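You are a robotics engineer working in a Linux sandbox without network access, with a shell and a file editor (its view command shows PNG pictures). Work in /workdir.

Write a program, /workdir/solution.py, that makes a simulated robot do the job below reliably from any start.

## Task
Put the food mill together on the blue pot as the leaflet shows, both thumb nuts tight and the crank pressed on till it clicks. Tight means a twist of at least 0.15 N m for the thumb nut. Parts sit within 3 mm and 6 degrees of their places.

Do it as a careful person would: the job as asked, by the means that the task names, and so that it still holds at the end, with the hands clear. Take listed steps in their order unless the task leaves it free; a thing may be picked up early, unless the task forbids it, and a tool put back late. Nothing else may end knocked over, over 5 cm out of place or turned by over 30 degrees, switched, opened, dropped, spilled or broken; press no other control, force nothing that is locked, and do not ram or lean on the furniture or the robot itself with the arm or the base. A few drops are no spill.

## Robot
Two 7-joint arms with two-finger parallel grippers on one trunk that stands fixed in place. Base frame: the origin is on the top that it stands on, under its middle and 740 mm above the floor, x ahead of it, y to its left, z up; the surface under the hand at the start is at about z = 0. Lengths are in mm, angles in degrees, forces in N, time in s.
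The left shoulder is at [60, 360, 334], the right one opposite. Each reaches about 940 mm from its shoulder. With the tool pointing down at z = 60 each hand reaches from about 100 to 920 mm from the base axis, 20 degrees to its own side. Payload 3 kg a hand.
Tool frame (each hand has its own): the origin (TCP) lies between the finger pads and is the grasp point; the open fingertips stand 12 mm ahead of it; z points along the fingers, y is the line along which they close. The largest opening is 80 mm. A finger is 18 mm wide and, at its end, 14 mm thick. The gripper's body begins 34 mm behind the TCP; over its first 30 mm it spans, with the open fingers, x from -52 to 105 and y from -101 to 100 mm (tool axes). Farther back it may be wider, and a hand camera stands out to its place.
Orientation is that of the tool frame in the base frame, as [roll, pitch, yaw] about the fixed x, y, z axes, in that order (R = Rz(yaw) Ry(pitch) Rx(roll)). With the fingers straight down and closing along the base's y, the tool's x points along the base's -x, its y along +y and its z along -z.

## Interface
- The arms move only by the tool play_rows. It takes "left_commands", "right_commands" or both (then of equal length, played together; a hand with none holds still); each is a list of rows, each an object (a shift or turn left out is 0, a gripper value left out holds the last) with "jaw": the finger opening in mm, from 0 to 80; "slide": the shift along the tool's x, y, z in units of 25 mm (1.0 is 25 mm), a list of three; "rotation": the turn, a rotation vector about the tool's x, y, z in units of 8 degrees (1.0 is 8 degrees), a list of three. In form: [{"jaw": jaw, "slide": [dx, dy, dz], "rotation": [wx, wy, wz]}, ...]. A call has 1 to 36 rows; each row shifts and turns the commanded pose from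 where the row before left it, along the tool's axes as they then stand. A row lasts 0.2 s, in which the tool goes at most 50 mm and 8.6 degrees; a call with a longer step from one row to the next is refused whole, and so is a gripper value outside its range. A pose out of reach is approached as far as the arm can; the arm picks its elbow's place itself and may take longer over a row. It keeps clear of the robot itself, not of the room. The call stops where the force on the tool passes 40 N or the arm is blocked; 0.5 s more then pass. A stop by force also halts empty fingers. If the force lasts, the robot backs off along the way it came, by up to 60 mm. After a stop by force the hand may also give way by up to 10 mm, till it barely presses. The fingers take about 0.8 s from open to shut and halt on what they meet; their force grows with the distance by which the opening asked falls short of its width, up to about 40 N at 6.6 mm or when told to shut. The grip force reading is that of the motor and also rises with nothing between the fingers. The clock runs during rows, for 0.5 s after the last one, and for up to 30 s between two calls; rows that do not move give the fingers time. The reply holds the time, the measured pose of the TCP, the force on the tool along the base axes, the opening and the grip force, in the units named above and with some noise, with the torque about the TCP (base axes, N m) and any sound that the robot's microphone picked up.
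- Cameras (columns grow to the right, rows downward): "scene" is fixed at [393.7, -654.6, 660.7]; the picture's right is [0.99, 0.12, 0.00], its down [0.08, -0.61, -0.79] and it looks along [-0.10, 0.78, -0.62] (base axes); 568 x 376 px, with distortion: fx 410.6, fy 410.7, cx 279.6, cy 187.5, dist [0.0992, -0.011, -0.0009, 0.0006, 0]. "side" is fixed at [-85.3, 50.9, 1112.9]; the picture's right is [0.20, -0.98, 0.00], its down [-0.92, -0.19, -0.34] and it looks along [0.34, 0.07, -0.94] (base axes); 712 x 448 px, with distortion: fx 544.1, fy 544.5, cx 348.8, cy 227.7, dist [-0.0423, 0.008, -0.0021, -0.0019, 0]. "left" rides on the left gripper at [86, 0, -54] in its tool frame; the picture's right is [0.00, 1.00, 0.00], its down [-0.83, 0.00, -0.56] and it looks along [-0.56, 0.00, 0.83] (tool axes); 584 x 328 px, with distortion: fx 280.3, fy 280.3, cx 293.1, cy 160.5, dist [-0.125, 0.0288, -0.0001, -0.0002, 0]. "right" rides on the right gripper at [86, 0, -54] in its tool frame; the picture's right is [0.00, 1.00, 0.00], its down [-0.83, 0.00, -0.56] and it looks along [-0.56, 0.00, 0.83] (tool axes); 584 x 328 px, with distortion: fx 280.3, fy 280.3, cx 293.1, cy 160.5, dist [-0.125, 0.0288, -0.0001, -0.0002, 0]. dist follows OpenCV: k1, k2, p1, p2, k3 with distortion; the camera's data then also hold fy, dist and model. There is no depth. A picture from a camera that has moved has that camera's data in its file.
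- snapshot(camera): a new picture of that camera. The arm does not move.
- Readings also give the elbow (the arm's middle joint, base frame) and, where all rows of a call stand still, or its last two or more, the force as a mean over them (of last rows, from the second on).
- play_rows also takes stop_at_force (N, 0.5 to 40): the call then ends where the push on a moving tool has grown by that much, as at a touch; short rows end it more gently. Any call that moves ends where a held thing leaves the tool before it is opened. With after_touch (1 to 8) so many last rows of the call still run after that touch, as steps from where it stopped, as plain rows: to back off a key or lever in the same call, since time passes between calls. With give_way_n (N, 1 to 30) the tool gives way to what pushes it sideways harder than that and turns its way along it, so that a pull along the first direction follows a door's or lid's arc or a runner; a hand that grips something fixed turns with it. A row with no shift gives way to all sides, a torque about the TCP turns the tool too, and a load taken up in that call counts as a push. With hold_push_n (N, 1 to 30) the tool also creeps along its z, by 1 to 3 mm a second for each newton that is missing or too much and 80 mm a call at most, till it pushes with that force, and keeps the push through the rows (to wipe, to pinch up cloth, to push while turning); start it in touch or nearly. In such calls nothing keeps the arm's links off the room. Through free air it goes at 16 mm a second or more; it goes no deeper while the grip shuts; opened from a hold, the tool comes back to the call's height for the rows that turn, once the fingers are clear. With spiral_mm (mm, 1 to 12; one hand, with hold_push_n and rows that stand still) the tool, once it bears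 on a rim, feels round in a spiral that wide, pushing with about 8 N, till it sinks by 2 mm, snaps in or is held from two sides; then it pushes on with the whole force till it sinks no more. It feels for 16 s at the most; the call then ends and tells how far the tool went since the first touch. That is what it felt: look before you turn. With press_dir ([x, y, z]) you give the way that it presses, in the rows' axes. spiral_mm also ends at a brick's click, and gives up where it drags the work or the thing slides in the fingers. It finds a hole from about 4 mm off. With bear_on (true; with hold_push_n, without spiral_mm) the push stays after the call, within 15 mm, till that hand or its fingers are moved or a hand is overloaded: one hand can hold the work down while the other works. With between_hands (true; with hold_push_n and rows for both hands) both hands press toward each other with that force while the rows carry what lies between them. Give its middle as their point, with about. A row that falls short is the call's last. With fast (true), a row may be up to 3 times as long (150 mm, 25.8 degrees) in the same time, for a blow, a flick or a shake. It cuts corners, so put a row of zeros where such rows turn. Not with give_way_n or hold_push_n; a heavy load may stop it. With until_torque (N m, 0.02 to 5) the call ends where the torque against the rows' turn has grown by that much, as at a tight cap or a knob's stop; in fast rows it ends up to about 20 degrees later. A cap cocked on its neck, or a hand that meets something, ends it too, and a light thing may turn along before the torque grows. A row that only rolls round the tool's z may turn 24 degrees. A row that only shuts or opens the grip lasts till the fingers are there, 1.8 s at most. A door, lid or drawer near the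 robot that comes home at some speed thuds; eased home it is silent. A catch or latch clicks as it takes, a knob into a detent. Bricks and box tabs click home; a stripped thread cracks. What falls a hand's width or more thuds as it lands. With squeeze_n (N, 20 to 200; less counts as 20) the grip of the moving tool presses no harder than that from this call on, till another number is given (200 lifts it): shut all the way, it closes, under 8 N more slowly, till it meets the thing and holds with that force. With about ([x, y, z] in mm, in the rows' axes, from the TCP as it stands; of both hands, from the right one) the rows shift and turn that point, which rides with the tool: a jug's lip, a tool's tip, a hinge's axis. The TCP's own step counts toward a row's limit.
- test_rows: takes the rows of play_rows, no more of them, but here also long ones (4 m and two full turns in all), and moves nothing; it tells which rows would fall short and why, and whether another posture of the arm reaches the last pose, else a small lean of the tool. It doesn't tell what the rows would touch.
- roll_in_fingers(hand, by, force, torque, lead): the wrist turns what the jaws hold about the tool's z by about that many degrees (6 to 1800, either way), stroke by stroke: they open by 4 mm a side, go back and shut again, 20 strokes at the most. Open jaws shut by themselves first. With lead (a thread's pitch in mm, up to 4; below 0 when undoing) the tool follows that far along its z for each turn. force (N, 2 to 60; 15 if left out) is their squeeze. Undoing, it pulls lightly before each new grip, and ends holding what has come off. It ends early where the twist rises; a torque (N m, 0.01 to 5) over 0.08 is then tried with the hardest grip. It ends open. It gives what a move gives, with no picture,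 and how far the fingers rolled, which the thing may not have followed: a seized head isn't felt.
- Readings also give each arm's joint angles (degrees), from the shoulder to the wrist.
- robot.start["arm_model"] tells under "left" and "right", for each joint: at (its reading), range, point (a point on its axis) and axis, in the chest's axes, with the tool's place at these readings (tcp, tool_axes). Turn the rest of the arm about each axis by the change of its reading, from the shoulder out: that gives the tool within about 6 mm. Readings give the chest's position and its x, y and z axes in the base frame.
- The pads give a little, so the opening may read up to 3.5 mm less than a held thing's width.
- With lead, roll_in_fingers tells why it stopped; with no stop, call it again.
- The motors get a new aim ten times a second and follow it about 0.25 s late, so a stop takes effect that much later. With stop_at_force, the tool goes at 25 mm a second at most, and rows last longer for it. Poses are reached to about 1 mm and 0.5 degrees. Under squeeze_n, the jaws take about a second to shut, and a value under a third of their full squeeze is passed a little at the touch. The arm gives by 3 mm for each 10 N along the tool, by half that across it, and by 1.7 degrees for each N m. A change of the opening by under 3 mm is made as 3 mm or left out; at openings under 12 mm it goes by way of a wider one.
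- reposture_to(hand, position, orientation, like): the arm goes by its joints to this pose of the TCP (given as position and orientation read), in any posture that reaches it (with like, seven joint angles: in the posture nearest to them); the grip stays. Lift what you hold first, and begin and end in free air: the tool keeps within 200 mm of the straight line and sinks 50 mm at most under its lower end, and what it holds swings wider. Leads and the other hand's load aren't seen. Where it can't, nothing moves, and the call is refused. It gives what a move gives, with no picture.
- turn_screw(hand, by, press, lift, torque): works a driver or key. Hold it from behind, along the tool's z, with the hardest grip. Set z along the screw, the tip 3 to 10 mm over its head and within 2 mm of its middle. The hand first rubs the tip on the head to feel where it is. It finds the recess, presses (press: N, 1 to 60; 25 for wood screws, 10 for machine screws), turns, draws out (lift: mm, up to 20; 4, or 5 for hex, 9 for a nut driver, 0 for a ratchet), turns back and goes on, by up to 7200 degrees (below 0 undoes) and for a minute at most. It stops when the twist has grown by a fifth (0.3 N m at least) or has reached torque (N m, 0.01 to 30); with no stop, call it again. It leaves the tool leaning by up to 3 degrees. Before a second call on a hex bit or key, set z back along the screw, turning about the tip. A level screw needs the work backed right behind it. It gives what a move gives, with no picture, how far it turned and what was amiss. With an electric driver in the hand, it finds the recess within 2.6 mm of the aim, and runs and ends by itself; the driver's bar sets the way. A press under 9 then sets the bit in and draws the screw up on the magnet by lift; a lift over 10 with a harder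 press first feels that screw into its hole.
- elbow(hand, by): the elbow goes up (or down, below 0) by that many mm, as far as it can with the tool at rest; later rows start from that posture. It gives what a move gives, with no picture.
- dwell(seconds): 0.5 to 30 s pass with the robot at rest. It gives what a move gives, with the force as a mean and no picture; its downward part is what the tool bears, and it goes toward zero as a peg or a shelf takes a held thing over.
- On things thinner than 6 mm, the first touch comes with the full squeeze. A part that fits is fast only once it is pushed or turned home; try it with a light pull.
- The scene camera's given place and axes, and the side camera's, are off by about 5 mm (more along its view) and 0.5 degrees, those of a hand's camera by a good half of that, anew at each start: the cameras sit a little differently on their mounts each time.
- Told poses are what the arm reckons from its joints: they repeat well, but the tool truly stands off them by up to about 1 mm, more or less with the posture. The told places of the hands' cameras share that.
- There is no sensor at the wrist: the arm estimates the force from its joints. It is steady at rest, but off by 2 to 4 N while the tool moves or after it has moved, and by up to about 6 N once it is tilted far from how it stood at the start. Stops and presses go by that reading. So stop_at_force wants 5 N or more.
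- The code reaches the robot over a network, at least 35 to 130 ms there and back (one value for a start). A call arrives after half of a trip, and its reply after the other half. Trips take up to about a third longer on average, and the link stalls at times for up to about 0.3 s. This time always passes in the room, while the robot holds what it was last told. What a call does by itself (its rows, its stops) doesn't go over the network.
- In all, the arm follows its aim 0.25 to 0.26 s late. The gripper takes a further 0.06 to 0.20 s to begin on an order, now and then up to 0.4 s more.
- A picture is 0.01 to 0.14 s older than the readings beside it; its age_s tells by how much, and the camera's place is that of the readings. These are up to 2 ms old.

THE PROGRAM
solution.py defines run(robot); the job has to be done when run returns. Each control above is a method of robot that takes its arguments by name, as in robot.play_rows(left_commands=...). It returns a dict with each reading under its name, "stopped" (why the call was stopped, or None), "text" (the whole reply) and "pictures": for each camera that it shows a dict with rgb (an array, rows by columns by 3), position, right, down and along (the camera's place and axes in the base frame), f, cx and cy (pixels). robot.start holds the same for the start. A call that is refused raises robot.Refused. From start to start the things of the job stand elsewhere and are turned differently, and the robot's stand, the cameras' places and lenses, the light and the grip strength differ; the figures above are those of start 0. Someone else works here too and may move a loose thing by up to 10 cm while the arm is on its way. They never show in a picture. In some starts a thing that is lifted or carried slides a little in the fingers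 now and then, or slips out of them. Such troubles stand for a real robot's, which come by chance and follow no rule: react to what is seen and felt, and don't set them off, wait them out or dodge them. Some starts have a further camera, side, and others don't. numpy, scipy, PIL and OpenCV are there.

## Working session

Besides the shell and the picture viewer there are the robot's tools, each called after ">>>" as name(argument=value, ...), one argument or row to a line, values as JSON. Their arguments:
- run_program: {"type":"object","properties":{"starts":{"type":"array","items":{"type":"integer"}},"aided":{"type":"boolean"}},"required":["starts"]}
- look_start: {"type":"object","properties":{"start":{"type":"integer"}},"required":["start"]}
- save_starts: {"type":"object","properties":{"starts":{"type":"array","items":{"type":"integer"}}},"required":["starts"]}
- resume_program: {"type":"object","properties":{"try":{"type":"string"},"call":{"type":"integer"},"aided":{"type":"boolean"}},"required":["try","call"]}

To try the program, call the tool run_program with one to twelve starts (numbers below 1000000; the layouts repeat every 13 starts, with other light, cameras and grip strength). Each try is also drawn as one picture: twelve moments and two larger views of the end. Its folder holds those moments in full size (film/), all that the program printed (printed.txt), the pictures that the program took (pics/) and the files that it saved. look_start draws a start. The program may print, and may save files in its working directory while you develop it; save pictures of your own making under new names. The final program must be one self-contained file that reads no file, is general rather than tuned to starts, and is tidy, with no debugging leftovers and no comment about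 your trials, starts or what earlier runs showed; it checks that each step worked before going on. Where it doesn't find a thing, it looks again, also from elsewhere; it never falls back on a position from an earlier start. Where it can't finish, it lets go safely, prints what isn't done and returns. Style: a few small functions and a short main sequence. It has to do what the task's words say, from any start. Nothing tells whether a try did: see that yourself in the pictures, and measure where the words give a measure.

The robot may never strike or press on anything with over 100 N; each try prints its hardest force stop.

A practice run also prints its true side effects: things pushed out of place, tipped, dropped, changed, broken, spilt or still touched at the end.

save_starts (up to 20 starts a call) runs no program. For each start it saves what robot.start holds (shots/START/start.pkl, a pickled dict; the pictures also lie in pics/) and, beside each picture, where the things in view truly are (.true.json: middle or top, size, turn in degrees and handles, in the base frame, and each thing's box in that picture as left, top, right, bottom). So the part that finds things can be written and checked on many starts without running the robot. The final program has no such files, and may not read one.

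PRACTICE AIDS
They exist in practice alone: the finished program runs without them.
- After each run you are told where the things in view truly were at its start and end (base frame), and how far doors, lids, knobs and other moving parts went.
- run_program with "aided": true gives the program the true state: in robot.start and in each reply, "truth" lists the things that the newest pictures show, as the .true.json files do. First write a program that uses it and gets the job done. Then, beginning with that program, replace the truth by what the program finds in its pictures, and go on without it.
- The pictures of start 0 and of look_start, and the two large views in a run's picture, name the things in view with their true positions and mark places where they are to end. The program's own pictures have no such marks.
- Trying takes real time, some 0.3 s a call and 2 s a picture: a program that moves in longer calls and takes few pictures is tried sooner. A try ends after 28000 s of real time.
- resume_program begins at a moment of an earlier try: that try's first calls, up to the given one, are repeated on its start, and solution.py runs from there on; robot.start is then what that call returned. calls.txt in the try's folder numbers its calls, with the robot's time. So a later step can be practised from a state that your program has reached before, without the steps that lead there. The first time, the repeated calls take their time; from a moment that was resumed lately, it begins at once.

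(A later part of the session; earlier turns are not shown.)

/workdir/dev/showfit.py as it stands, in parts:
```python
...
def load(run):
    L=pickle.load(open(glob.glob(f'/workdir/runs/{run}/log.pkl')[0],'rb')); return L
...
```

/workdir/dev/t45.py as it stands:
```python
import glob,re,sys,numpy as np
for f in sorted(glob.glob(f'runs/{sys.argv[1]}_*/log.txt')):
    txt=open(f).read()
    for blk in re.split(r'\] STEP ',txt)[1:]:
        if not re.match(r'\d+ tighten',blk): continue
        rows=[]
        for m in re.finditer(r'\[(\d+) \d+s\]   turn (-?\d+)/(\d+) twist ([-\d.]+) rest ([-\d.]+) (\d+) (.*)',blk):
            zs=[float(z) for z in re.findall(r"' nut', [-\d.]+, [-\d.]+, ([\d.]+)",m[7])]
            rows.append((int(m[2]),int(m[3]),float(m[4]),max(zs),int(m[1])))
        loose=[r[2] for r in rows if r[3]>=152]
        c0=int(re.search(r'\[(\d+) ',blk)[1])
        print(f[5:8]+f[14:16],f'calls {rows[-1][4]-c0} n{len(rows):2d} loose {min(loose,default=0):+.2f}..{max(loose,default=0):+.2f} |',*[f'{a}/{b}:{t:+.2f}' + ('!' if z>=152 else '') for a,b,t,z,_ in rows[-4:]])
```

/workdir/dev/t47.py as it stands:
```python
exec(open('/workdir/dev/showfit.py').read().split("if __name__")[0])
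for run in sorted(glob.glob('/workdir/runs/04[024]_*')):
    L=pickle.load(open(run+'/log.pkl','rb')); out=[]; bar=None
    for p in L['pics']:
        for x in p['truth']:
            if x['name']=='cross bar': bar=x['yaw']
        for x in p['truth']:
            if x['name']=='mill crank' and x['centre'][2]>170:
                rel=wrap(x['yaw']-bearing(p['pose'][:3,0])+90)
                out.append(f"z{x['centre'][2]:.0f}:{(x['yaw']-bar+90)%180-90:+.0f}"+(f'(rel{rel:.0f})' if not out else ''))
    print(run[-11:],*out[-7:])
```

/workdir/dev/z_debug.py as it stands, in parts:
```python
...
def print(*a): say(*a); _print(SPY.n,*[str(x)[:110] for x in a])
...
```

>>> run_program(
  starts=[64,65,66,67,68,69,70,71,72,73,74,75],
  aided=true,
)

```text
start 64: the program ran to its end; ended at 1953 s after 972 calls; force stops 0; side effects: none; picture: runs/046_start64/film.png
truly, at the start (base frame, mm): enamel pot middle [266.0, 187.0, 45.0], turned -90.0 degrees; mill bowl middle [299.0, 504.0, 48.0], turned -123.0 degrees; sieve disc middle [280.0, -52.0, 10.0], turned -122.0 degrees; mill paddle middle [417.0, -272.0, 52.0], turned -128.0 degrees; spacer sleeve middle [338.0, 302.0, 8.0], turned 9.0 degrees; cross bar middle [532.0, -84.0, 18.0], turned -86.0 degrees; thumb nut middle [474.0, 186.0, 8.0], turned -137.0 degrees; thumb nut middle [353.0, 58.0, 8.0], turned 176.0 degrees; mill crank middle [131.0, -91.0, 10.0], turned -82.0 degrees; bar rest middle [532.0, -84.0, 7.0], turned -86.0 degrees; leaflet middle [636.0, 275.0, 133.0], turned -93.0 degrees
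truly, at the end (base frame, mm): enamel pot middle [266.0, 187.0, 45.0], turned -89.0 degrees; mill bowl middle [267.0, 188.0, 108.0], turned 89.0 degrees; sieve disc middle [266.0, 188.0, 73.0], turned -125.0 degrees; mill paddle middle [265.0, 187.0, 120.0], turned -88.0 degrees; spacer sleeve middle [267.0, 190.0, 126.0], turned 10.0 degrees; cross bar middle [267.0, 189.0, 139.0], turned 89.0 degrees; thumb nut middle [266.0, 90.0, 151.0], turned -141.0 degrees; thumb nut middle [268.0, 286.0, 151.0], turned 161.0 degrees; mill crank middle [275.0, 220.0, 179.0], turned 77.0 degrees
96 Setback: the sieve disc slipped out of the fingers
243 Setback: the cross bar slipped out of the fingers
851 Setback: the crank slipped out of the fingers
972 The mill is together.
972 END real 3358 cpu 376

start 65: the program ran to its end; ended at 2221 s after 1079 calls; force stops 0; side effects: none; picture: runs/046_start65/film.png
truly, at the start (base frame, mm): enamel pot middle [183.0, 148.0, 45.0], turned -98.0 degrees; mill bowl middle [364.0, 452.0, 48.0], turned 78.0 degrees; sieve disc middle [72.0, -135.0, 10.0], turned 88.0 degrees; mill paddle middle [326.0, -172.0, 52.0], turned -10.0 degrees; spacer sleeve middle [350.0, 93.0, 8.0], turned -25.0 degrees; cross bar middle [507.0, 53.0, 18.0], turned -80.0 degrees; thumb nut middle [356.0, 22.0, 8.0], turned 136.0 degrees; thumb nut middle [432.0, -220.0, 8.0], turned -8.0 degrees; mill crank middle [165.0, -17.0, 10.0], turned 36.0 degrees; leaflet middle [671.0, 127.0, 133.0], turned -89.0 degrees; bar rest middle [507.0, 53.0, 7.0], turned -80.0 degrees
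truly, at the end (base frame, mm): enamel pot middle [183.0, 148.0, 45.0], turned -98.0 degrees; mill bowl middle [183.0, 147.0, 108.0], turned 83.0 degrees; sieve disc middle [182.0, 147.0, 73.0], turned -158.0 degrees; mill paddle middle [182.0, 144.0, 120.0], turned -37.0 degrees; spacer sleeve middle [182.0, 147.0, 126.0], turned -1.0 degrees; cross bar middle [183.0, 148.0, 139.0], turned -97.0 degrees; thumb nut middle [171.0, 50.0, 151.0], turned 119.0 degrees; thumb nut middle [195.0, 245.0, 151.0], turned 24.0 degrees; mill crank middle [179.0, 117.0, 179.0], turned -96.0 degrees
66 Setback: the bowl slipped out of the fingers
514 Setback: the thumb nut isn't where it was
839 Setback: the crank slipped out of the fingers
901 Setback: the crank slipped out of the fingers
983 Setback: the crank slipped out of the fingers
1079 The mill is together.
1079 END real 3499 cpu 494

start 66: the program ran to its end; ended at 1606 s after 752 calls; force stops 0; side effects: none; picture: runs/046_start66/film.png
truly, at the start (base frame, mm): enamel pot middle [405.0, 168.0, 45.0], turned -77.0 degrees; mill bowl middle [305.0, 513.0, 48.0], turned 21.0 degrees; sieve disc middle [158.0, -7.0, 10.0], turned -74.0 degrees; mill paddle middle [244.0, -284.0, 52.0], turned 62.0 degrees; spacer sleeve middle [299.0, -46.0, 8.0], turned -23.0 degrees; cross bar middle [416.0, -89.0, 18.0], turned -79.0 degrees; thumb nut middle [202.0, 157.0, 8.0], turned -1.0 degrees; thumb nut middle [494.0, -4.0, 8.0], turned 20.0 degrees; mill crank middle [304.0, -183.0, 10.0], turned 0.0 degrees; leaflet middle [689.0, 239.0, 133.0], turned -83.0 degrees; bar rest middle [416.0, -89.0, 7.0], turned -79.0 degrees
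truly, at the end (base frame, mm): enamel pot middle [405.0, 168.0, 45.0], turned -77.0 degrees; mill bowl middle [406.0, 169.0, 108.0], turned -78.0 degrees; sieve disc middle [406.0, 168.0, 73.0], turned -91.0 degrees; mill paddle middle [407.0, 171.0, 120.0], turned 103.0 degrees; spacer sleeve middle [405.0, 169.0, 126.0], turned -10.0 degrees; cross bar middle [406.0, 169.0, 139.0], turned -77.0 degrees; thumb nut middle [426.0, 73.0, 151.0], turned -34.0 degrees; thumb nut middle [386.0, 264.0, 151.0], turned 11.0 degrees; mill crank middle [399.0, 200.0, 179.0], turned 103.0 degrees
752 The mill is together.
752 END real 2767 cpu 239

start 67: the program ran to its end; ended at 1674 s after 874 calls; force stops 0; side effects: none; picture: runs/046_start67/film.png
truly, at the start (base frame, mm): enamel pot middle [468.0, 1.0, 45.0], turned 175.0 degrees; mill bowl middle [576.0, -336.0, 48.0], turned -65.0 degrees; sieve disc middle [625.0, 223.0, 10.0], turned -5.0 degrees; mill paddle middle [398.0, 463.0, 52.0], turned -5.0 degrees; spacer sleeve middle [691.0, 326.0, 8.0], turned -99.0 degrees; cross bar middle [340.0, 283.0, 18.0], turned 97.0 degrees; thumb nut middle [337.0, 48.0, 8.0], turned 116.0 degrees; thumb nut middle [518.0, 210.0, 8.0], turned -62.0 degrees; mill crank middle [609.0, 41.0, 10.0], turned -101.0 degrees; bar rest middle [340.0, 283.0, 7.0], turned 97.0 degrees
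truly, at the end (base frame, mm): enamel pot middle [468.0, 2.0, 45.0], turned 176.0 degrees; mill bowl middle [467.0, 2.0, 108.0], turned -5.0 degrees; sieve disc middle [466.0, 3.0, 73.0], turned -43.0 degrees; mill paddle middle [465.0, 0.0, 120.0], turned -65.0 degrees; spacer sleeve middle [466.0, 3.0, 126.0], turned -131.0 degrees; cross bar middle [466.0, 2.0, 139.0], turned -5.0 degrees; thumb nut middle [564.0, -7.0, 151.0], turned 31.0 degrees; thumb nut middle [369.0, 11.0, 151.0], turned -117.0 degrees; mill crank middle [435.0, 5.0, 179.0], turned 175.0 degrees
874 The mill is together.
874 END real 2760 cpu 202

start 68: the program ran to its end; ended at 1612 s after 777 calls; force stops 0; side effects: none; picture: runs/046_start68/film.png
truly, at the start (base frame, mm): enamel pot middle [622.0, 82.0, 45.0], turned 172.0 degrees; mill bowl middle [925.0, 89.0, 48.0], turned -67.0 degrees; sieve disc middle [433.0, 236.0, 10.0], turned -97.0 degrees; mill paddle middle [84.0, 168.0, 52.0], turned -9.0 degrees; spacer sleeve middle [357.0, -109.0, 8.0], turned 20.0 degrees; cross bar middle [328.0, 29.0, 18.0], turned 179.0 degrees; thumb nut middle [224.0, 243.0, 8.0], turned 128.0 degrees; thumb nut middle [348.0, 124.0, 8.0], turned -102.0 degrees; mill crank middle [326.0, 349.0, 10.0], turned -72.0 degrees; leaflet middle [674.0, -263.0, 133.0], turned 176.0 degrees; bar rest middle [328.0, 29.0, 7.0], turned 179.0 degrees
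truly, at the end (base frame, mm): enamel pot middle [622.0, 82.0, 45.0], turned 172.0 degrees; mill bowl middle [623.0, 82.0, 108.0], turned -8.0 degrees; sieve disc middle [623.0, 82.0, 73.0], turned -107.0 degrees; mill paddle middle [625.0, 80.0, 120.0], turned -7.0 degrees; spacer sleeve middle [622.0, 82.0, 126.0], turned 39.0 degrees; cross bar middle [624.0, 83.0, 139.0], turned 172.0 degrees; thumb nut middle [526.0, 96.0, 151.0], turned 62.0 degrees; thumb nut middle [720.0, 69.0, 151.0], turned -156.0 degrees; mill crank middle [593.0, 86.0, 179.0], turned 172.0 degrees
777 The mill is together.
777 END real 2681 cpu 203

start 69: the program ran to its end; ended at 3170 s after 1521 calls; force stops 0; side effects: none; picture: runs/046_start69/film.png
truly, at the start (base frame, mm): enamel pot middle [543.0, 151.0, 45.0], turned 105.0 degrees; mill bowl middle [871.0, 103.0, 48.0], turned -164.0 degrees; sieve disc middle [283.0, 296.0, 10.0], turned 154.0 degrees; mill paddle middle [133.0, -82.0, 52.0], turned -157.0 degrees; spacer sleeve middle [631.0, -86.0, 8.0], turned -19.0 degrees; cross bar middle [333.0, -45.0, 18.0], turned -176.0 degrees; thumb nut middle [101.0, 80.0, 8.0], turned 54.0 degrees; thumb nut middle [305.0, 127.0, 8.0], turned 76.0 degrees; mill crank middle [525.0, -41.0, 10.0], turned 113.0 degrees; leaflet middle [664.0, -269.0, 133.0], turned -169.0 degrees
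truly, at the end (base frame, mm): enamel pot middle [543.0, 151.0, 45.0], turned 105.0 degrees; mill bowl middle [545.0, 151.0, 108.0], turned 102.0 degrees; sieve disc middle [545.0, 151.0, 73.0], turned 137.0 degrees; mill paddle middle [544.0, 148.0, 120.0], turned -77.0 degrees; spacer sleeve middle [546.0, 151.0, 126.0], turned -3.0 degrees; cross bar middle [545.0, 150.0, 139.0], turned -78.0 degrees; thumb nut middle [525.0, 247.0, 151.0], turned -8.0 degrees; thumb nut middle [566.0, 55.0, 151.0], turned 58.0 degrees; mill crank middle [525.0, -41.0, 10.0], turned 113.0 degrees
429 Setback: the thumb nut isn't where it was
490 Setback: the thumb nut slipped out of the fingers
564 Setback: the thumb nut doesn't sit on its seat
700 Setback: the thumb nut doesn't sit on its seat
836 Setback: the thumb nut doesn't sit on its seat
972 Setback: the thumb nut doesn't sit on its seat
1108 Setback: the thumb nut doesn't sit on its seat
1244 Setback: the thumb nut doesn't sit on its seat
1380 Setback: the thumb nut doesn't sit on its seat
1516 Setback: the thumb nut doesn't sit on its seat
1521 END real 4116 cpu 1214
1521 QUIT (debug limit)

start 70: the program ran to its end; ended at 1603 s after 799 calls; force stops 0; side effects: none; picture: runs/046_start70/film.png
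truly, at the start (base frame, mm): enamel pot middle [473.0, -48.0, 45.0], turned -92.0 degrees; mill bowl middle [470.0, -321.0, 48.0], turned -107.0 degrees; sieve disc middle [654.0, 218.0, 10.0], turned 18.0 degrees; mill paddle middle [342.0, 388.0, 52.0], turned 149.0 degrees; spacer sleeve middle [444.0, 208.0, 8.0], turned -23.0 degrees; cross bar middle [350.0, 200.0, 18.0], turned 88.0 degrees; thumb nut middle [544.0, 224.0, 8.0], turned 57.0 degrees; thumb nut middle [610.0, 115.0, 8.0], turned 164.0 degrees; mill crank middle [601.0, 348.0, 10.0], turned -30.0 degrees; bar rest middle [350.0, 200.0, 7.0], turned 88.0 degrees
truly, at the end (base frame, mm): enamel pot middle [473.0, -47.0, 45.0], turned -92.0 degrees; mill bowl middle [473.0, -47.0, 108.0], turned -91.0 degrees; sieve disc middle [473.0, -48.0, 73.0], turned -13.0 degrees; mill paddle middle [476.0, -45.0, 120.0], turned 90.0 degrees; spacer sleeve middle [473.0, -47.0, 126.0], turned -51.0 degrees; cross bar middle [473.0, -48.0, 139.0], turned 89.0 degrees; thumb nut middle [475.0, 51.0, 151.0], turned 5.0 degrees; thumb nut middle [471.0, -145.0, 151.0], turned 112.0 degrees; mill crank middle [474.0, -17.0, 179.0], turned 88.0 degrees
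799 The mill is together.
799 END real 2715 cpu 210

start 71: the program ran to its end; ended at 1625 s after 835 calls; force stops 0; side effects: none; picture: runs/046_start71/film.png
truly, at the start (base frame, mm): enamel pot middle [524.0, 20.0, 45.0], turned 20.0 degrees; mill bowl middle [572.0, -281.0, 48.0], turned -7.0 degrees; sieve disc middle [512.0, 228.0, 10.0], turned 85.0 degrees; mill paddle middle [356.0, 488.0, 52.0], turned -155.0 degrees; spacer sleeve middle [634.0, 248.0, 8.0], turned -121.0 degrees; cross bar middle [311.0, 284.0, 18.0], turned 80.0 degrees; thumb nut middle [348.0, 112.0, 8.0], turned 37.0 degrees; thumb nut middle [707.0, 308.0, 8.0], turned -177.0 degrees; mill crank middle [543.0, 414.0, 10.0], turned 90.0 degrees; bar rest middle [311.0, 284.0, 7.0], turned 80.0 degrees; leaflet middle [204.0, -101.0, 133.0], turned 92.0 degrees
truly, at the end (base frame, mm): enamel pot middle [524.0, 21.0, 45.0], turned 20.0 degrees; mill bowl middle [525.0, 21.0, 108.0], turned 19.0 degrees; sieve disc middle [525.0, 20.0, 73.0], turned 74.0 degrees; mill paddle middle [525.0, 23.0, 120.0], turned 140.0 degrees; spacer sleeve middle [526.0, 20.0, 126.0], turned -131.0 degrees; cross bar middle [525.0, 21.0, 139.0], turned 20.0 degrees; thumb nut middle [433.0, -11.0, 151.0], turned 16.0 degrees; thumb nut middle [617.0, 54.0, 151.0], turned 149.0 degrees; mill crank middle [555.0, 31.0, 179.0], turned 19.0 degrees
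118 Setback: the paddle isn't where it was
835 The mill is together.
835 END real 2825 cpu 239

start 72: the program ran to its end; ended at 1678 s after 870 calls; force stops 0; side effects: none; picture: runs/046_start72/film.png
truly, at the start (base frame, mm): enamel pot middle [204.0, 196.0, 45.0], turned -83.0 degrees; mill bowl middle [290.0, 510.0, 48.0], turned -109.0 degrees; sieve disc middle [419.0, 220.0, 10.0], turned -162.0 degrees; mill paddle middle [293.0, -153.0, 52.0], turned -22.0 degrees; spacer sleeve middle [309.0, -312.0, 8.0], turned 102.0 degrees; cross bar middle [483.0, -76.0, 18.0], turned -89.0 degrees; thumb nut middle [396.0, -186.0, 8.0], turned 154.0 degrees; thumb nut middle [154.0, -173.0, 8.0], turned 94.0 degrees; mill crank middle [122.0, -19.0, 10.0], turned 135.0 degrees; leaflet middle [681.0, 139.0, 133.0], turned -100.0 degrees; bar rest middle [483.0, -76.0, 7.0], turned -89.0 degrees
truly, at the end (base frame, mm): enamel pot middle [204.0, 196.0, 45.0], turned -83.0 degrees; mill bowl middle [202.0, 196.0, 108.0], turned -82.0 degrees; sieve disc middle [202.0, 195.0, 73.0], turned -152.0 degrees; mill paddle middle [203.0, 192.0, 120.0], turned -20.0 degrees; spacer sleeve middle [202.0, 194.0, 126.0], turned 140.0 degrees; cross bar middle [201.0, 195.0, 139.0], turned -82.0 degrees; thumb nut middle [189.0, 293.0, 151.0], turned -149.0 degrees; thumb nut middle [215.0, 99.0, 151.0], turned 24.0 degrees; mill crank middle [208.0, 164.0, 179.0], turned -79.0 degrees
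870 The mill is together.
870 END real 2917 cpu 214

start 73: the program ran to its end; ended at 1691 s after 829 calls; force stops 0; side effects: none; picture: runs/046_start73/film.png
truly, at the start (base frame, mm): enamel pot middle [357.0, -197.0, 45.0], turned -1.0 degrees; mill bowl middle [360.0, 116.0, 48.0], turned -8.0 degrees; sieve disc middle [195.0, -295.0, 10.0], turned -97.0 degrees; mill paddle middle [156.0, -654.0, 52.0], turned -57.0 degrees; spacer sleeve middle [242.0, -417.0, 8.0], turned -50.0 degrees; cross bar middle [409.0, -466.0, 18.0], turned -107.0 degrees; thumb nut middle [471.0, -191.0, 8.0], turned 91.0 degrees; thumb nut middle [526.0, -533.0, 8.0], turned 15.0 degrees; mill crank middle [307.0, -611.0, 10.0], turned 164.0 degrees; bar rest middle [409.0, -466.0, 7.0], turned -107.0 degrees; leaflet middle [671.0, -208.0, 133.0], turned -103.0 degrees
truly, at the end (base frame, mm): enamel pot middle [357.0, -197.0, 45.0], turned -1.0 degrees; mill bowl middle [357.0, -198.0, 108.0], turned -1.0 degrees; sieve disc middle [357.0, -198.0, 73.0], turned -36.0 degrees; mill paddle middle [359.0, -198.0, 120.0], turned 59.0 degrees; spacer sleeve middle [356.0, -199.0, 126.0], turned 6.0 degrees; cross bar middle [357.0, -198.0, 139.0], turned -1.0 degrees; thumb nut middle [259.0, -196.0, 151.0], turned 61.0 degrees; thumb nut middle [455.0, -200.0, 151.0], turned 24.0 degrees; mill crank middle [325.0, -198.0, 179.0], turned 180.0 degrees
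829 The mill is together.
829 END real 2769 cpu 209

start 74: the program ran to its end; ended at 1720 s after 866 calls; force stops 0; side effects: none; picture: runs/046_start74/film.png
truly, at the start (base frame, mm): enamel pot middle [505.0, -18.0, 45.0], turned 3.0 degrees; mill bowl middle [441.0, -409.0, 48.0], turned -144.0 degrees; sieve disc middle [717.0, 91.0, 10.0], turned -154.0 degrees; mill paddle middle [504.0, 375.0, 52.0], turned -88.0 degrees; spacer sleeve middle [391.0, 147.0, 8.0], turned 61.0 degrees; cross bar middle [321.0, 171.0, 18.0], turned 90.0 degrees; thumb nut middle [386.0, 26.0, 8.0], turned -9.0 degrees; thumb nut middle [646.0, 197.0, 8.0], turned 25.0 degrees; mill crank middle [394.0, 389.0, 10.0], turned -138.0 degrees; bar rest middle [321.0, 171.0, 7.0], turned 90.0 degrees
truly, at the end (base frame, mm): enamel pot middle [505.0, -18.0, 45.0], turned 3.0 degrees; mill bowl middle [504.0, -18.0, 108.0], turned -177.0 degrees; sieve disc middle [505.0, -18.0, 73.0], turned 177.0 degrees; mill paddle middle [501.0, -20.0, 120.0], turned -116.0 degrees; spacer sleeve middle [504.0, -19.0, 126.0], turned 35.0 degrees; cross bar middle [505.0, -19.0, 139.0], turned 2.0 degrees; thumb nut middle [406.0, -22.0, 151.0], turned -30.0 degrees; thumb nut middle [602.0, -13.0, 151.0], turned -7.0 degrees; mill crank middle [473.0, -21.0, 179.0], turned -177.0 degrees
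755 Setback: the crank isn't where it was
866 The mill is together.
866 END real 2865 cpu 242

start 75: the program ran to its end; ended at 1934 s after 973 calls; force stops 0; side effects: none; picture: runs/046_start75/film.png
truly, at the start (base frame, mm): enamel pot middle [318.0, -279.0, 45.0], turned 2.0 degrees; mill bowl middle [390.0, 38.0, 48.0], turned -167.0 degrees; sieve disc middle [200.0, -615.0, 10.0], turned 151.0 degrees; mill paddle middle [391.0, -683.0, 52.0], turned 165.0 degrees; spacer sleeve middle [521.0, -163.0, 8.0], turned -48.0 degrees; cross bar middle [472.0, -461.0, 18.0], turned -92.0 degrees; thumb nut middle [438.0, -213.0, 8.0], turned -123.0 degrees; thumb nut middle [551.0, -552.0, 8.0], turned 123.0 degrees; mill crank middle [290.0, -487.0, 10.0], turned 174.0 degrees; leaflet middle [686.0, -140.0, 133.0], turned -82.0 degrees
truly, at the end (base frame, mm): enamel pot middle [318.0, -279.0, 45.0], turned 3.0 degrees; mill bowl middle [317.0, -280.0, 108.0], turned -178.0 degrees; sieve disc middle [316.0, -280.0, 73.0], turned -145.0 degrees; mill paddle middle [314.0, -281.0, 120.0], turned -117.0 degrees; spacer sleeve middle [316.0, -280.0, 126.0], turned -77.0 degrees; cross bar middle [317.0, -280.0, 139.0], turned 2.0 degrees; thumb nut middle [415.0, -276.0, 151.0], turned -134.0 degrees; thumb nut middle [219.0, -284.0, 151.0], turned 160.0 degrees; mill crank middle [286.0, -282.0, 179.0], turned -177.0 degrees; scrap tray middle [375.0, 930.0, 13.0], turned -90.0 degrees
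111 Setback: the sieve disc isn't where it was
973 The mill is together.
973 END real 3125 cpu 279
```

```bash
cd /workdir && grep -n "STEP\|Setback" runs/046_start69/log.txt | head -30; awk '/^\[4[2-9][0-9] |^\[5[0-9][0-9] /' runs/046_start69/log.txt | cut -c1-170 | head -120
```

```text
1:[0 0s] STEP 1 make_room []
14:[56 80s] STEP 2 mount bowl [('bowl', 871.0, 103.0, 48.0, -164.0), (' pot', 543.0, 151.0, 45.0, 105.0)]
38:[80 155s] STEP 3 mount sieve disc [('bowl', 542.0, 151.0, 108.0, 106.0), (' pot', 543.0, 151.0, 45.0, 105.0)]
62:[109 220s] STEP 4 mount paddle [('bowl', 542.0, 151.0, 108.0, 106.0), (' pot', 543.0, 151.0, 45.0, 105.0)]
89:[138 280s] STEP 5 mount spacer [('bowl', 542.0, 151.0, 108.0, 106.0), (' pot', 543.0, 151.0, 45.0, 105.0)]
116:[167 353s] STEP 6 mount cross bar [('bowl', 542.0, 151.0, 108.0, 106.0), (' pot', 543.0, 151.0, 45.0, 105.0)]
144:[198 410s] STEP 7 mount thumb nut [('bowl', 542.0, 151.0, 108.0, 106.0), (' pot', 543.0, 151.0, 45.0, 105.0)]
169:[226 465s] STEP 8 tighten thumb nut [('bowl', 542.0, 151.0, 108.0, 106.0), (' pot', 543.0, 151.0, 45.0, 105.0)]
175:[415 852s] STEP 9 mount thumb nut [('bowl', 545.0, 151.0, 108.0, 102.0), (' pot', 543.0, 151.0, 45.0, 105.0)]
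179:[429 886s] Setback: the thumb nut isn't where it was
194:[490 1009s] Setback: the thumb nut slipped out of the fingers
224:[564 1150s] Setback: the thumb nut doesn't sit on its seat
275:[700 1426s] Setback: the thumb nut doesn't sit on its seat
326:[836 1709s] Setback: the thumb nut doesn't sit on its seat
377:[972 1997s] Setback: the thumb nut doesn't sit on its seat
428:[1108 2284s] Setback: the thumb nut doesn't sit on its seat
479:[1244 2567s] Setback: the thumb nut doesn't sit on its seat
530:[1380 2859s] Setback: the thumb nut doesn't sit on its seat
581:[1516 3150s] Setback: the thumb nut doesn't sit on its seat
[420 864s] plan thumb nut seat 3.3 left (r281 z19 s62 l45) -> (r479 z169 s66 l45)
[425 883s]     fit#121 NUT 0.72 d [ 0.5 -0.4  0.2] [ 0.  -0.1  0.1] at [100.1  80.8   0.2] tilt 0.1
[429 886s]     fit#122 NUT 0.00 d [0. 0. 0.] [ 0.  0. -0.] at [100.1  80.8   0. ] tilt 0.0
[429 886s] Setback: the thumb nut isn't where it was
[476 952s]   search LEAFLET [ 662.7 -268.     0. ] yaw -169 tilt 0
[476 952s]   search FULL [541.2 150.7   0. ] yaw 106 tilt 0
[476 952s]   search CRANK [516.  -75.9   9.6] yaw 112 tilt 91
[476 952s]   search NUT [ 1.4 79.1  0. ] yaw -0 tilt 0
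[476 952s]     fit#123 BARRED_BOWL 0.74 d [-0.6 -0.1  0.5] [ 0.1 -0.  -0.1] at [544.2 151.3  60.5] tilt 0.1
[476 952s]     fit#124 POT 0.70 d [-0.2  0.1  1.5] [ 0.4  0.5 -0.5] at [541.  150.7   1.5] tilt 0.6
[476 952s] plan thumb nut seat 3.8 right (r445 z17 s-47 l45) -> (r763 z167 s-110 l45)
[482 994s]     fit#125 NUT 0.71 d [ 1.4 -0.9  0.3] [ 0.  -0.1 -0.2] at [ 2.8 78.2  0.3] tilt 0.1
[486 997s]     fit#126 NUT 0.70 d [-0.4  0.6  0.3] [0.1 0.  0. ] at [ 2.4 78.8  0.3] tilt 0.1
[486 997s]     fit#127 NUT 0.72 d [ 0.3 -0.2  0.7] [ 0.1 -0.3 -0. ] at [ 2.6 78.5  0.7] tilt 0.3
[487 1000s]   feel False left [ 0.1  0.7 -1.2] F [-0.3, -1.7, 0.7]
[488 1002s]   shut 24.5
[490 1009s]   stop: play_rows stopped in row 7 (right hand): the held thing left the tool; the commanded pose is now the
[490 1009s]   heard thud
[490 1009s] Setback: the thumb nut slipped out of the fingers
[537 1076s]   search LEAFLET [ 662.3 -267.8    0. ] yaw -169 tilt 0
[537 1076s]   search FULL [541.6 151.5   0. ] yaw 105 tilt 0
[537 1076s]   search CRANK [516.3 -75.5   9.6] yaw 112 tilt 91
[537 1076s]   search NUT [67.2 62.3  0. ] yaw -0 tilt 0
[537 1076s]     fit#128 BARRED_BOWL 0.71 d [-0.1 -0.6  0.7] [ 0.1 -0.1  0.1] at [544.2 151.8  60.7] tilt 0.1
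[537 1076s]     fit#129 POT 0.72 d [ 0.3  0.5 -0. ] [0.1 0.1 0.2] at [541.9 152.   -0. ] tilt 0.2
[537 1076s] plan thumb nut seat 5.0 right (r423 z19 s-79 l45) -> (r764 z169 s119 l45)
[543 1117s]     fit#130 NUT 0.62 d [ 0.5 -0.1 -1.3] [-0.   0.1  0.1] at [67.7 62.2 -1.3] tilt 0.1
[547 1121s]     fit#131 NUT 0.65 d [-0.1 -0.3 -1.9] [-0.2 -0.2 -0. ] at [67.6 61.9 -1.9] tilt 0.3
[547 1121s]     fit#132 NUT 0.67 d [-0.2  0.2 -2.7] [-0.1  0.1  0.1] at [67.5 62.  -2.7] tilt 0.2
[548 1124s]   feel False left [-0.2  1.1  0.6] F [-0.8, -2.0, 0.6]
[549 1125s]   shut 24.1
[554 1139s]     fit#133 NUT* 0.53 d [ 0.7 -0.1 -1.6] [-0.4 -1.8  0.1] at [524.  247.3 194.1] tilt 1.7
[554 1139s]     fit#134 NUT* 0.60 d [-1.3  0.2 -4.1] [ 0.7  3.9 -0.3] at [522.1 247.6 191.6] tilt 4.0
[554 1139s]     fit#135 NUT* 0.61 d [-1.3  0.5 -4.6] [ 1.9  3.3 -1.2] at [522.  247.9 191.2] tilt 3.9
[554 1139s]     fit#136 BARRED_BOWL 0.80 d [ 1.2 -0.5  0.7] [-0.2  0.  -0.2] at [545.4 151.3  60.7] tilt 0.2
[555 1142s]   feel False left [ 0.3 -0.2 -0. ] F [-1.6, 1.6, 0.5]
[556 1142s]     fit#137 NUT* 0.61 d [ 0.  -0.  -0.2] [-0.1 -0.1  0. ] at [525.  247.9 162.2] tilt 0.4
[556 1142s]     fit#138 NUT* 0.60 d [ 0.  -0.1 -0.5] [-0.4 -0.6  0.3] at [525.  247.9 161.8] tilt 0.8
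[556 1142s]     fit#139 NUT* 0.61 d [ 0.  -0.1 -0.3] [-0.6 -0.2  0.1] at [525.  247.8 162.1] tilt 0.4
[556 1142s]     fit#140 BARRED_BOWL 0.82 d [-0.1  0.2  0.9] [0.  0.1 0.1] at [545.2 151.5  60.9] tilt 0.1
[560 1147s]   feel False left [-0.1 -0.  -0. ] F [-1.4, 0.8, 0.6]
[561 1147s]     fit#141 NUT* 0.57 d [-0.1  0.1 -0. ] [ 0.3  0.4 -0.1] at [525.1 247.6 148.6] tilt 0.7
[561 1147s]     fit#142 NUT* 0.61 d [ 1.8 -0.3  1.5] [-1.1 -6.1  0.2] at [526.9 247.2 150.2] tilt 6.0
[561 1147s]     fit#143 NUT* 0.63 d [ 1.9 -0.4  1.6] [-1.6 -6.4  0.5] at [527.  247.1 150.3] tilt 6.4
[561 1147s]     fit#144 BARRED_BOWL 0.81 d [-0.3  0.   1.5] [-0.   0.4 -0.2] at [544.9 151.5  61.5] tilt 0.4
[564 1150s]     fit#145 BARRED_BOWL 0.81 d [ 0.3 -0.3  0.4] [-0.2 -0.   0.2] at [545.2 151.2  60.4] tilt 0.2
[564 1150s]     fit#146 NUT 0.45 d [ 1.7 -1.6  0. ] [0.  0.1 0. ] at [526.6 245.7 149.1] tilt 0.1
[564 1150s]     fit#147 NUT 0.66 d [  0.4  -0.3 -12.1] [-0.4 -0.5  0. ] at [525.3 247.  137. ] tilt 0.7
[564 1150s] Setback: the thumb nut doesn't sit on its seat
```

```bash
cd /workdir && export OMP_NUM_THREADS=1 OPENBLAS_NUM_THREADS=1 && python dev/t45.py "046"; python dev/t47.py 2>&1 | tail -14; cat dev/showfit.py
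```

```text
04664 calls 191 n11 loose -0.03..+0.07 | 16/48:+0.07! 23/48:-0.01 52/48:+0.20 8/45:+0.47
04664 calls 192 n12 loose -0.07..+0.19 | 55/48:-0.07! 15/48:-0.02 21/48:+0.07 11/36:+0.30
04665 calls 183 n 5 loose -0.03..+0.01 | 37/48:-0.02! 13/48:+0.01! 36/32:-0.03! 36/48:+0.37
04665 calls 196 n16 loose -0.04..+0.03 | 48/48:-0.02 13/40:-0.01 42/48:-0.01 38/48:+0.32
04666 calls 185 n11 loose -0.03..+0.01 | 52/48:+0.00! 29/48:+0.02 50/48:+0.01 54/48:+0.32
04666 calls 182 n 8 loose -0.03..+0.03 | 49/48:+0.03! 16/48:-0.03! 52/48:-0.03! 22/48:+0.43
04667 calls 217 n22 loose -0.04..+0.03 | 13/25:+0.03! 30/24:+0.03 14/48:+0.07 20/48:+0.35
04667 calls 180 n 3 loose -0.02..-0.02 | 39/48:-0.02! 14/48:+0.24 10/48:+0.40
04668 calls 181 n 7 loose -0.03..+0.02 | 45/48:-0.03! 56/48:-0.02! 17/48:+0.21 8/48:+0.42
04668 calls 174 n 3 loose -0.03..+0.02 | 34/48:-0.03! 20/48:+0.02! 55/48:+0.29
04669 calls 176 n 2 loose +0.00..+0.00 | 49/48:+0.18 16/48:+0.38
04670 calls 178 n 4 loose -0.03..+0.00 | 40/48:-0.03! 23/48:+0.00! 40/48:+0.00! 23/48:+0.44
04670 calls 179 n 5 loose -0.02..+0.00 | 38/48:-0.01! 38/48:-0.02! 17/48:+0.04 12/48:+0.40
04671 calls 208 n19 loose -0.03..+0.03 | 18/48:-0.07 19/48:+0.18 9/34:+0.11 10/25:+0.30
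04671 calls 195 n12 loose -0.03..+0.03 | 40/48:-0.02! 18/48:-0.01 12/48:+0.19 8/42:+0.34
04672 calls 237 n12 loose -0.03..+0.07 | 35/48:+0.01! 23/24:-0.03! 18/48:-0.01! 14/48:+0.28
04672 calls 191 n11 loose -0.05..+0.02 | 24/42:+0.00! 18/48:-0.05! 29/48:+0.00 40/48:+0.29
04673 calls 185 n 8 loose -0.02..+0.02 | 30/48:+0.02! 26/43:+0.02! 45/48:+0.26 8/27:+0.19
04673 calls 195 n15 loose -0.03..+0.02 | 22/48:-0.03! 53/48:-0.02 53/48:+0.21 9/48:+0.42
04674 calls 181 n 7 loose -0.03..+0.01 | 44/48:+0.00! 20/48:-0.03! 55/48:+0.15 24/48:+0.42
04674 calls 181 n 4 loose -0.01..-0.01 | 37/48:-0.01! 19/48:-0.01! 11/48:+0.12 10/48:+0.47
04675 calls 184 n 7 loose -0.03..+0.02 | 24/48:-0.03! 49/48:-0.01! 17/23:-0.02! 22/48:+0.41
04675 calls 205 n14 loose -0.05..+0.02 | 27/48:-0.03 52/45:+0.14 9/48:+0.07 14/48:+0.30
042_start50 z214:+3(rel-147) z199:+0 z180:+1 z180:+0 z180:+0 z179:+0
042_start51 z215:-6(rel24) z198:-1 z180:-1 z180:-1 z180:-1 z179:-1
044_start52 z214:+1(rel-20) z198:+1 z181:+1 z180:+1 z180:+1 z179:+2
044_start53 z215:-9(rel21) z197:-10 z180:-10 z180:-10 z180:-10 z179:-10
044_start54 z215:-1(rel-180) z199:-1 z199:+0 z181:+0 z180:+0 z180:+0 z179:+0
044_start55 z216:-8(rel-157) z199:+0 z181:+0 z181:+0 z181:+0 z179:+0
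044_start56 z217:-4(rel-155) z199:+1 z180:+1 z180:+1 z180:+1 z179:+1
044_start57 z216:+0(rel170) z199:+0 z181:+0 z181:+0 z181:+0 z179:+0
044_start58 z216:-1(rel-161) z199:+0 z181:+0 z180:+0 z180:+0 z179:+0
044_start59 z215:+0(rel30) z199:+0 z181:+0 z180:+0 z180:+0 z179:+0
044_start60 z215:+1(rel-149) z200:+1 z181:+1 z180:+1 z180:+1 z179:+2
044_start61 z217:+0(rel-170) z199:+0 z181:+0 z181:+0 z181:+0 z179:+0
044_start62 z199:+0 z181:+0 z181:+0 z181:+0 z179:+0 z179:+0 z179:+0
044_start63 z216:-5(rel-155) z199:+1 z181:+1 z180:+1 z180:+1 z179:+1
exec(open('/workdir/dev/lib.py').read())
def load(run):
    L=pickle.load(open(glob.glob(f'/workdir/runs/{run}/log.pkl')[0],'rb')); return L
def view_of(L,k):
    e=L['pics'][k]; pic=dict(e['pic'])
    if pic['rgb'].ndim<3: pic['rgb']=cv2.imdecode(pic['rgb'],1)
    return View(pic,e['pose'],[(globals()[a],b) for a,b in e['front']])
def bodies_of(f): return [(globals()[a],b) for a,b in f["others"] if a!="FULL"]
if __name__=='__main__':
    L=load(sys.argv[1]); ims=[]; ns=list(map(int,sys.argv[2:])); cols=1 if len(ns)==1 else 2 if len(ns)<5 else 3
    for n in ns:
        f=L['fits'][n]; v=view_of(L,f['views'][-1])
        im=draw(v,[(globals()[f['shape']],f['pose'])],bodies_of(f),size=(1400//cols,900//cols),pad=40); cv2.putText(im,f"{n} {f['shape']} {f['score']:.2f}",(5,18),0,.6,(0,255,255),2); ims.append(im)
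    sheet(ims,cols)
```

```bash
cd /workdir && export OMP_NUM_THREADS=1 OPENBLAS_NUM_THREADS=1 && sed -n '144,178p;224,276p' runs/046_start69/log.txt | cut -c1-190; python - <<'E'
import pickle
L=pickle.load(open('/workdir/runs/046_start69/log.pkl','rb'))
last=None
for p in L['pics']:
    t=[(x['centre'],x.get('yaw'),x.get('tilt')) for x in p['truth'] if x['name']=='thumb nut']
    if t!=last: print(p['call'],t)
    last=t
E
python dev/showfit.py 046_start69 133 137 141 146 147 145
```

```text
[198 410s] STEP 7 mount thumb nut [('bowl', 542.0, 151.0, 108.0, 106.0), (' pot', 543.0, 151.0, 45.0, 105.0)]
[203 421s] plan thumb nut seat 0.6 right (r546 z14 s67 l0) -> (r658 z163 s76 l0)
[208 440s]     fit#101 NUT 0.65 d [ 1.4 -0.2  0.1] [ 0.1  0.  -0. ] at [305.6 127.7   0.1] tilt 0.1
[212 443s]     fit#102 NUT 0.68 d [-0.1  0.  -0.2] [ 0.2  0.1 -0.1] at [305.6 127.7  -0.2] tilt 0.2
[212 443s]     fit#103 NUT 0.69 d [-0.1  0.1 -0.3] [ 0.2  0.1 -0.1] at [305.5 127.8  -0.3] tilt 0.3
[213 447s]   feel False left [ 1.  -0.1  1.3] F [0.0, -0.9, 1.5]
[214 448s]   shut 25.2
[218 454s]     fit#104 NUT* 0.62 d [-0.3  0.5 -0. ] [-0.1 -0.1 -0.1] at [568.6  56.1 194.8] tilt 0.3
[218 454s]     fit#105 NUT* 0.61 d [-0.6  1.  -0.4] [ 0.  -0.  -1.3] at [568.3  56.7 194.4] tilt 0.1
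[218 454s]     fit#106 NUT* 0.61 d [-0.7  1.1 -0.5] [ 0.2 -0.1 -0.7] at [568.2  56.7 194.4] tilt 0.3
[218 454s]     fit#107 BARRED_BOWL 0.69 d [ 0.2 -0.   0.8] [ 0.2 -0.   0.2] at [542.  151.4  60.8] tilt 0.2
[219 457s]   feel False left [ 0.6 -0.8 -0. ] F [-0.6, 0.4, -0.7]
[220 457s]     fit#108 NUT* 0.68 d [-0.3  0.7 -0.1] [-0.1 -0.1 -0. ] at [568.3  57.7 162.4] tilt 0.3
[220 457s]     fit#109 NUT* 0.68 d [-0.6  1.1 -0.4] [ 0.2 -0.  -0.7] at [568.   58.1 162. ] tilt 0.2
[220 457s]     fit#110 NUT* 0.69 d [-0.6  1.2 -0.5] [ 0.4 -0.2 -0.2] at [568.   58.3 162. ] tilt 0.1
[220 457s]     fit#111 BARRED_BOWL 0.63 d [0.6 0.2 0.2] [ 0.1 -0.1 -0.1] at [542.5 151.6  60.2] tilt 0.2
[222 461s]   stop: play_rows stopped in row 6 (right hand): the force on the tool changed by as much as was asked; the 
[222 461s]   feel True left [-0.4 -0.5 -1.3] F [-1.8, -0.1, 0.4]
[223 461s]     fit#112 NUT* 0.69 d [-0.1  0.4  0.1] [-0.9 -0.4  0. ] at [569.7  57.3 149. ] tilt 0.7
[223 461s]     fit#113 NUT* 0.69 d [-0.3  0.7 -0.1] [-0.8 -0.4  0.5] at [569.6  57.6 148.8] tilt 0.7
[223 461s]     fit#114 NUT* 0.68 d [-0.4  0.8 -0.2] [-0.6 -0.2 -0. ] at [569.4  57.7 148.7] tilt 0.5
[223 461s]     fit#115 BARRED_BOWL 0.61 d [ 0.3 -0.1 -0.2] [-0.1 -0.2  0.1] at [542.8 151.4  59.8] tilt 0.2
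[226 465s]     fit#116 BARRED_BOWL 0.67 d [-0.3 -0.2  0.5] [ 0.1 -0.1  0.2] at [542.5 151.2  60.5] tilt 0.2
[226 465s]     fit#117 NUT 0.66 d [ 0.3  0.1 -0.1] [-0.1 -0.1  0.2] at [569.9  57.1 149.3] tilt 0.1
[226 465s]     fit#118 NUT 0.67 d [ 0.6  0.5 -0.6] [-0.2 -2.2  0.4] at [570.2  57.4 148.8] tilt 2.2
[226 465s] STEP 8 tighten thumb nut [('bowl', 542.0, 151.0, 108.0, 106.0), (' pot', 543.0, 151.0, 45.0, 105.0)]
[236 488s]     fit#119 BARRED_BOWL 0.71 d [-0.6 -0.2  0.6] [0.2 0.1 0.1] at [541.9 151.1  60.6] tilt 0.2
[237 491s]   feel False left [-0.3 -0.4  0.6] F [0.1, 0.2, 0.7]
[408 844s]   turn 49/48 twist 0.18 rest -0.04 4 [(' nut', 567.0, 55.0, 151.0, 73.0), ('bowl', 546.0, 151.0, 108.0, 102.0), (' pot', 543.0, 151.0, 45.0, 105.0)]
[412 849s]   turn 16/48 twist 0.38 rest -0.07 4 [(' nut', 566.0, 55.0, 151.0, 58.0), ('bowl', 545.0, 151.0, 108.0, 102.0), (' pot', 543.0, 151.0, 45.0, 105.0)]
[415 852s]     fit#120 BARRED_BOWL 0.68 d [3.6 0.6 0.7] [ 0.1  0.  -4.3] at [545.5 151.6  60.7] tilt 0.1
[415 852s] STEP 9 mount thumb nut [('bowl', 545.0, 151.0, 108.0, 102.0), (' pot', 543.0, 151.0, 45.0, 105.0)]
[420 864s] plan thumb nut seat 3.3 left (r281 z19 s62 l45) -> (r479 z169 s66 l45)
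[425 883s]     fit#121 NUT 0.72 d [ 0.5 -0.4  0.2] [ 0.  -0.1  0.1] at [100.1  80.8   0.2] tilt 0.1
[429 886s]     fit#122 NUT 0.00 d [0. 0. 0.] [ 0.  0. -0.] at [100.1  80.8   0. ] tilt 0.0
[564 1150s] Setback: the thumb nut doesn't sit on its seat
[611 1216s]   search LEAFLET [ 663.3 -268.4    0. ] yaw -169 tilt 0
[611 1216s]   search FULL [540.8 151.5   0. ] yaw 106 tilt 0
[611 1216s]   search CRANK [516.3 -75.9   9.6] yaw 112 tilt 91
[611 1216s]   search NUT None
[653 1304s]   search LEAFLET [ 663.5 -268.3    0. ] yaw -169 tilt 0
[653 1304s]   search FULL [540.4 152.    0. ] yaw 106 tilt 0
[653 1304s]   search CRANK [516.6 -75.8   9.6] yaw 113 tilt 91
[653 1304s]   search NUT None
[695 1389s]   search LEAFLET [ 663.7 -268.1    0. ] yaw -169 tilt 0
[695 1389s]   search FULL [541.5 152.4   0. ] yaw 106 tilt 0
[695 1389s]   search CRANK [516.6 -75.7   9.6] yaw 113 tilt 91
[695 1389s]   search NUT None
[695 1389s]     fit#148 BARRED_BOWL 0.76 d [-0.7  0.5  0.1] [ 0.5  0.4 -0.2] at [544.  152.3  60.1] tilt 0.7
[695 1389s]     fit#149 POT 0.65 d [ 0.3 -0.5  0.3] [ 0.1  0.1 -0. ] at [541.9 151.8   0.3] tilt 0.1
[700 1426s]     fit#150 BARRED_BOWL 0.78 d [ 0.6 -1.6 -0.3] [-0.1  0.  -0.1] at [544.6 150.7  59.7] tilt 0.1
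[700 1426s]     fit#151 NUT 0.32 d [0.9 0.3 0. ] [-0.   0.  -0.1] at [525.6 247.  148.7] tilt 0.0
[700 1426s]     fit#152 NUT 0.60 d [  0.7  -0.9 -10.7] [-1.5 -0.1 -0.1] at [525.3 245.8 137.9] tilt 1.6
[700 1426s]     fit#153 BARRED_BOWL 0.78 d [-0.1  0.1 -0.2] [0.1 0.1 0. ] at [544.6 150.7  59.8] tilt 0.1
[700 1426s]     fit#154 NUT 0.32 d [0.9 0.1 0. ] [-0.1  0.   0.7] at [525.4 246.7 148.9] tilt 0.1
[700 1426s]     fit#155 NUT 0.61 d [  0.7  -0.6 -11. ] [-0.9 -0.4 -0.8] at [525.3 246.  137.9] tilt 1.0
[700 1426s]     fit#156 BARRED_BOWL 0.78 d [-0.   0.  -0.2] [0.1 0.1 0. ] at [544.6 150.7  59.8] tilt 0.1
[700 1426s]     fit#157 NUT 0.32 d [0.8 0.3 0. ] [-0.   0.   0.2] at [525.4 246.8 148.9] tilt 0.0
[700 1426s]     fit#158 NUT 0.60 d [  0.7  -1.  -10.7] [-1.7 -0.3 -0. ] at [525.3 245.6 138.2] tilt 1.7
[700 1426s]     fit#159 BARRED_BOWL 0.78 d [-0.  -0.  -0.2] [0.1 0.1 0. ] at [544.6 150.7  59.8] tilt 0.1
[700 1426s]     fit#160 NUT 0.32 d [0.9 0.2 0. ] [-0.1  0.  -0. ] at [525.4 246.8 148.9] tilt 0.1
[700 1426s]     fit#161 NUT 0.60 d [  0.7  -0.8 -11. ] [-1.6 -0.1 -0.1] at [525.3 245.8 137.9] tilt 1.6
[700 1426s]     fit#162 BARRED_BOWL 0.78 d [-0.  -0.  -0.2] [0.1 0.1 0. ] at [544.6 150.7  59.8] tilt 0.1
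[700 1426s]     fit#163 NUT 0.32 d [0.9 0.1 0. ] [-0.1  0.   0.7] at [525.4 246.7 148.9] tilt 0.1
[700 1426s]     fit#164 NUT 0.61 d [  0.7  -0.6 -11. ] [-0.9 -0.4 -0.8] at [525.3 246.  137.9] tilt 1.0
[700 1426s]     fit#165 BARRED_BOWL 0.78 d [-0.  -0.  -0.2] [0.1 0.1 0. ] at [544.6 150.7  59.8] tilt 0.1
[700 1426s]     fit#166 NUT 0.32 d [0.8 0.3 0. ] [-0.   0.   0.2] at [525.4 246.8 148.9] tilt 0.0
[700 1426s]     fit#167 NUT 0.60 d [  0.7  -1.  -10.7] [-1.7 -0.3 -0. ] at [525.3 245.6 138.2] tilt 1.7
[700 1426s]     fit#168 BARRED_BOWL 0.78 d [-0.  -0.  -0.2] [0.1 0.1 0. ] at [544.6 150.7  59.8] tilt 0.1
[700 1426s]     fit#169 NUT 0.32 d [0.9 0.2 0. ] [-0.1  0.  -0. ] at [525.4 246.8 148.9] tilt 0.1
[700 1426s]     fit#170 NUT 0.60 d [  0.7  -0.8 -11. ] [-1.6 -0.1 -0.1] at [525.3 245.8 137.9] tilt 1.6
[700 1426s]     fit#171 BARRED_BOWL 0.78 d [-0.  -0.  -0.2] [0.1 0.1 0. ] at [544.6 150.7  59.8] tilt 0.1
[700 1426s]     fit#172 NUT 0.32 d [0.9 0.1 0. ] [-0.1  0.   0.7] at [525.4 246.7 148.9] tilt 0.1
[700 1426s]     fit#173 NUT 0.61 d [  0.7  -0.6 -11. ] [-0.9 -0.4 -0.8] at [525.3 246.  137.9] tilt 1.0
[700 1426s]     fit#174 BARRED_BOWL 0.78 d [ 0.   0.  -0.2] [0.1 0.1 0. ] at [544.6 150.7  59.8] tilt 0.1
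[700 1426s]     fit#175 NUT 0.32 d [0.8 0.3 0. ] [-0.   0.   0.2] at [525.4 246.8 148.9] tilt 0.0
[700 1426s]     fit#176 NUT 0.60 d [  0.7  -1.  -10.7] [-1.7 -0.3 -0. ] at [525.3 245.6 138.2] tilt 1.7
[700 1426s]     fit#177 BARRED_BOWL 0.78 d [ 0.  -0.  -0.2] [0.1 0.1 0. ] at [544.6 150.7  59.8] tilt 0.1
[700 1426s]     fit#178 NUT 0.32 d [0.9 0.2 0. ] [-0.1  0.  -0. ] at [525.4 246.8 148.9] tilt 0.1
[700 1426s]     fit#179 NUT 0.60 d [  0.7  -0.8 -11. ] [-1.6 -0.1 -0.1] at [525.3 245.8 137.9] tilt 1.6
[700 1426s]     fit#180 BARRED_BOWL 0.78 d [ 0.   0.  -0.2] [0.1 0.1 0. ] at [544.6 150.7  59.8] tilt 0.1
[700 1426s]     fit#181 NUT 0.32 d [0.9 0.1 0. ] [-0.1  0.   0.7] at [525.4 246.7 148.9] tilt 0.1
[700 1426s]     fit#182 NUT 0.61 d [  0.7  -0.6 -11. ] [-0.9 -0.4 -0.8] at [525.3 246.  137.9] tilt 1.0
[700 1426s]     fit#183 BARRED_BOWL 0.78 d [ 0.  -0.  -0.2] [0.1 0.1 0. ] at [544.6 150.7  59.8] tilt 0.1
[700 1426s]     fit#184 NUT 0.32 d [0.8 0.3 0. ] [-0.   0.   0.2] at [525.4 246.8 148.9] tilt 0.0
[700 1426s]     fit#185 NUT 0.60 d [  0.7  -1.  -10.7] [-1.7 -0.3 -0. ] at [525.3 245.6 138.2] tilt 1.7
[700 1426s] Setback: the thumb nut doesn't sit on its seat
[747 1498s]   search LEAFLET [ 663.3 -267.7    0. ] yaw -169 tilt 0
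35 [([101.0, 80.0, 8.0], 54.0, 0), ([305.0, 127.0, 8.0], 76.0, 0)]
218 [([101.0, 80.0, 8.0], 54.0, 0), ([569.0, 56.0, 203.0], 79.0, 1)]
220 [([101.0, 80.0, 8.0], 54.0, 0), ([568.0, 57.0, 171.0], 79.0, 1)]
223 [([101.0, 80.0, 8.0], 54.0, 0), ([570.0, 57.0, 157.0], 79.0, 0)]
415 [([101.0, 80.0, 8.0], 54.0, 0), ([566.0, 55.0, 151.0], 58.0, 0)]
429 [([3.0, 78.0, 8.0], 56.0, 0), ([566.0, 55.0, 151.0], 58.0, 0)]
516 [([68.0, 61.0, 8.0], -173.0, 180), ([566.0, 55.0, 151.0], 58.0, 0)]
554 [([523.0, 247.0, 205.0], -9.0, 178), ([566.0, 55.0, 151.0], 58.0, 0)]
556 [([525.0, 248.0, 175.0], -9.0, 178), ([566.0, 55.0, 151.0], 58.0, 0)]
561 [([525.0, 247.0, 162.0], -9.0, 178), ([566.0, 55.0, 151.0], 58.0, 0)]
564 [([525.0, 247.0, 151.0], -8.0, 180), ([566.0, 55.0, 151.0], 58.0, 0)]
```

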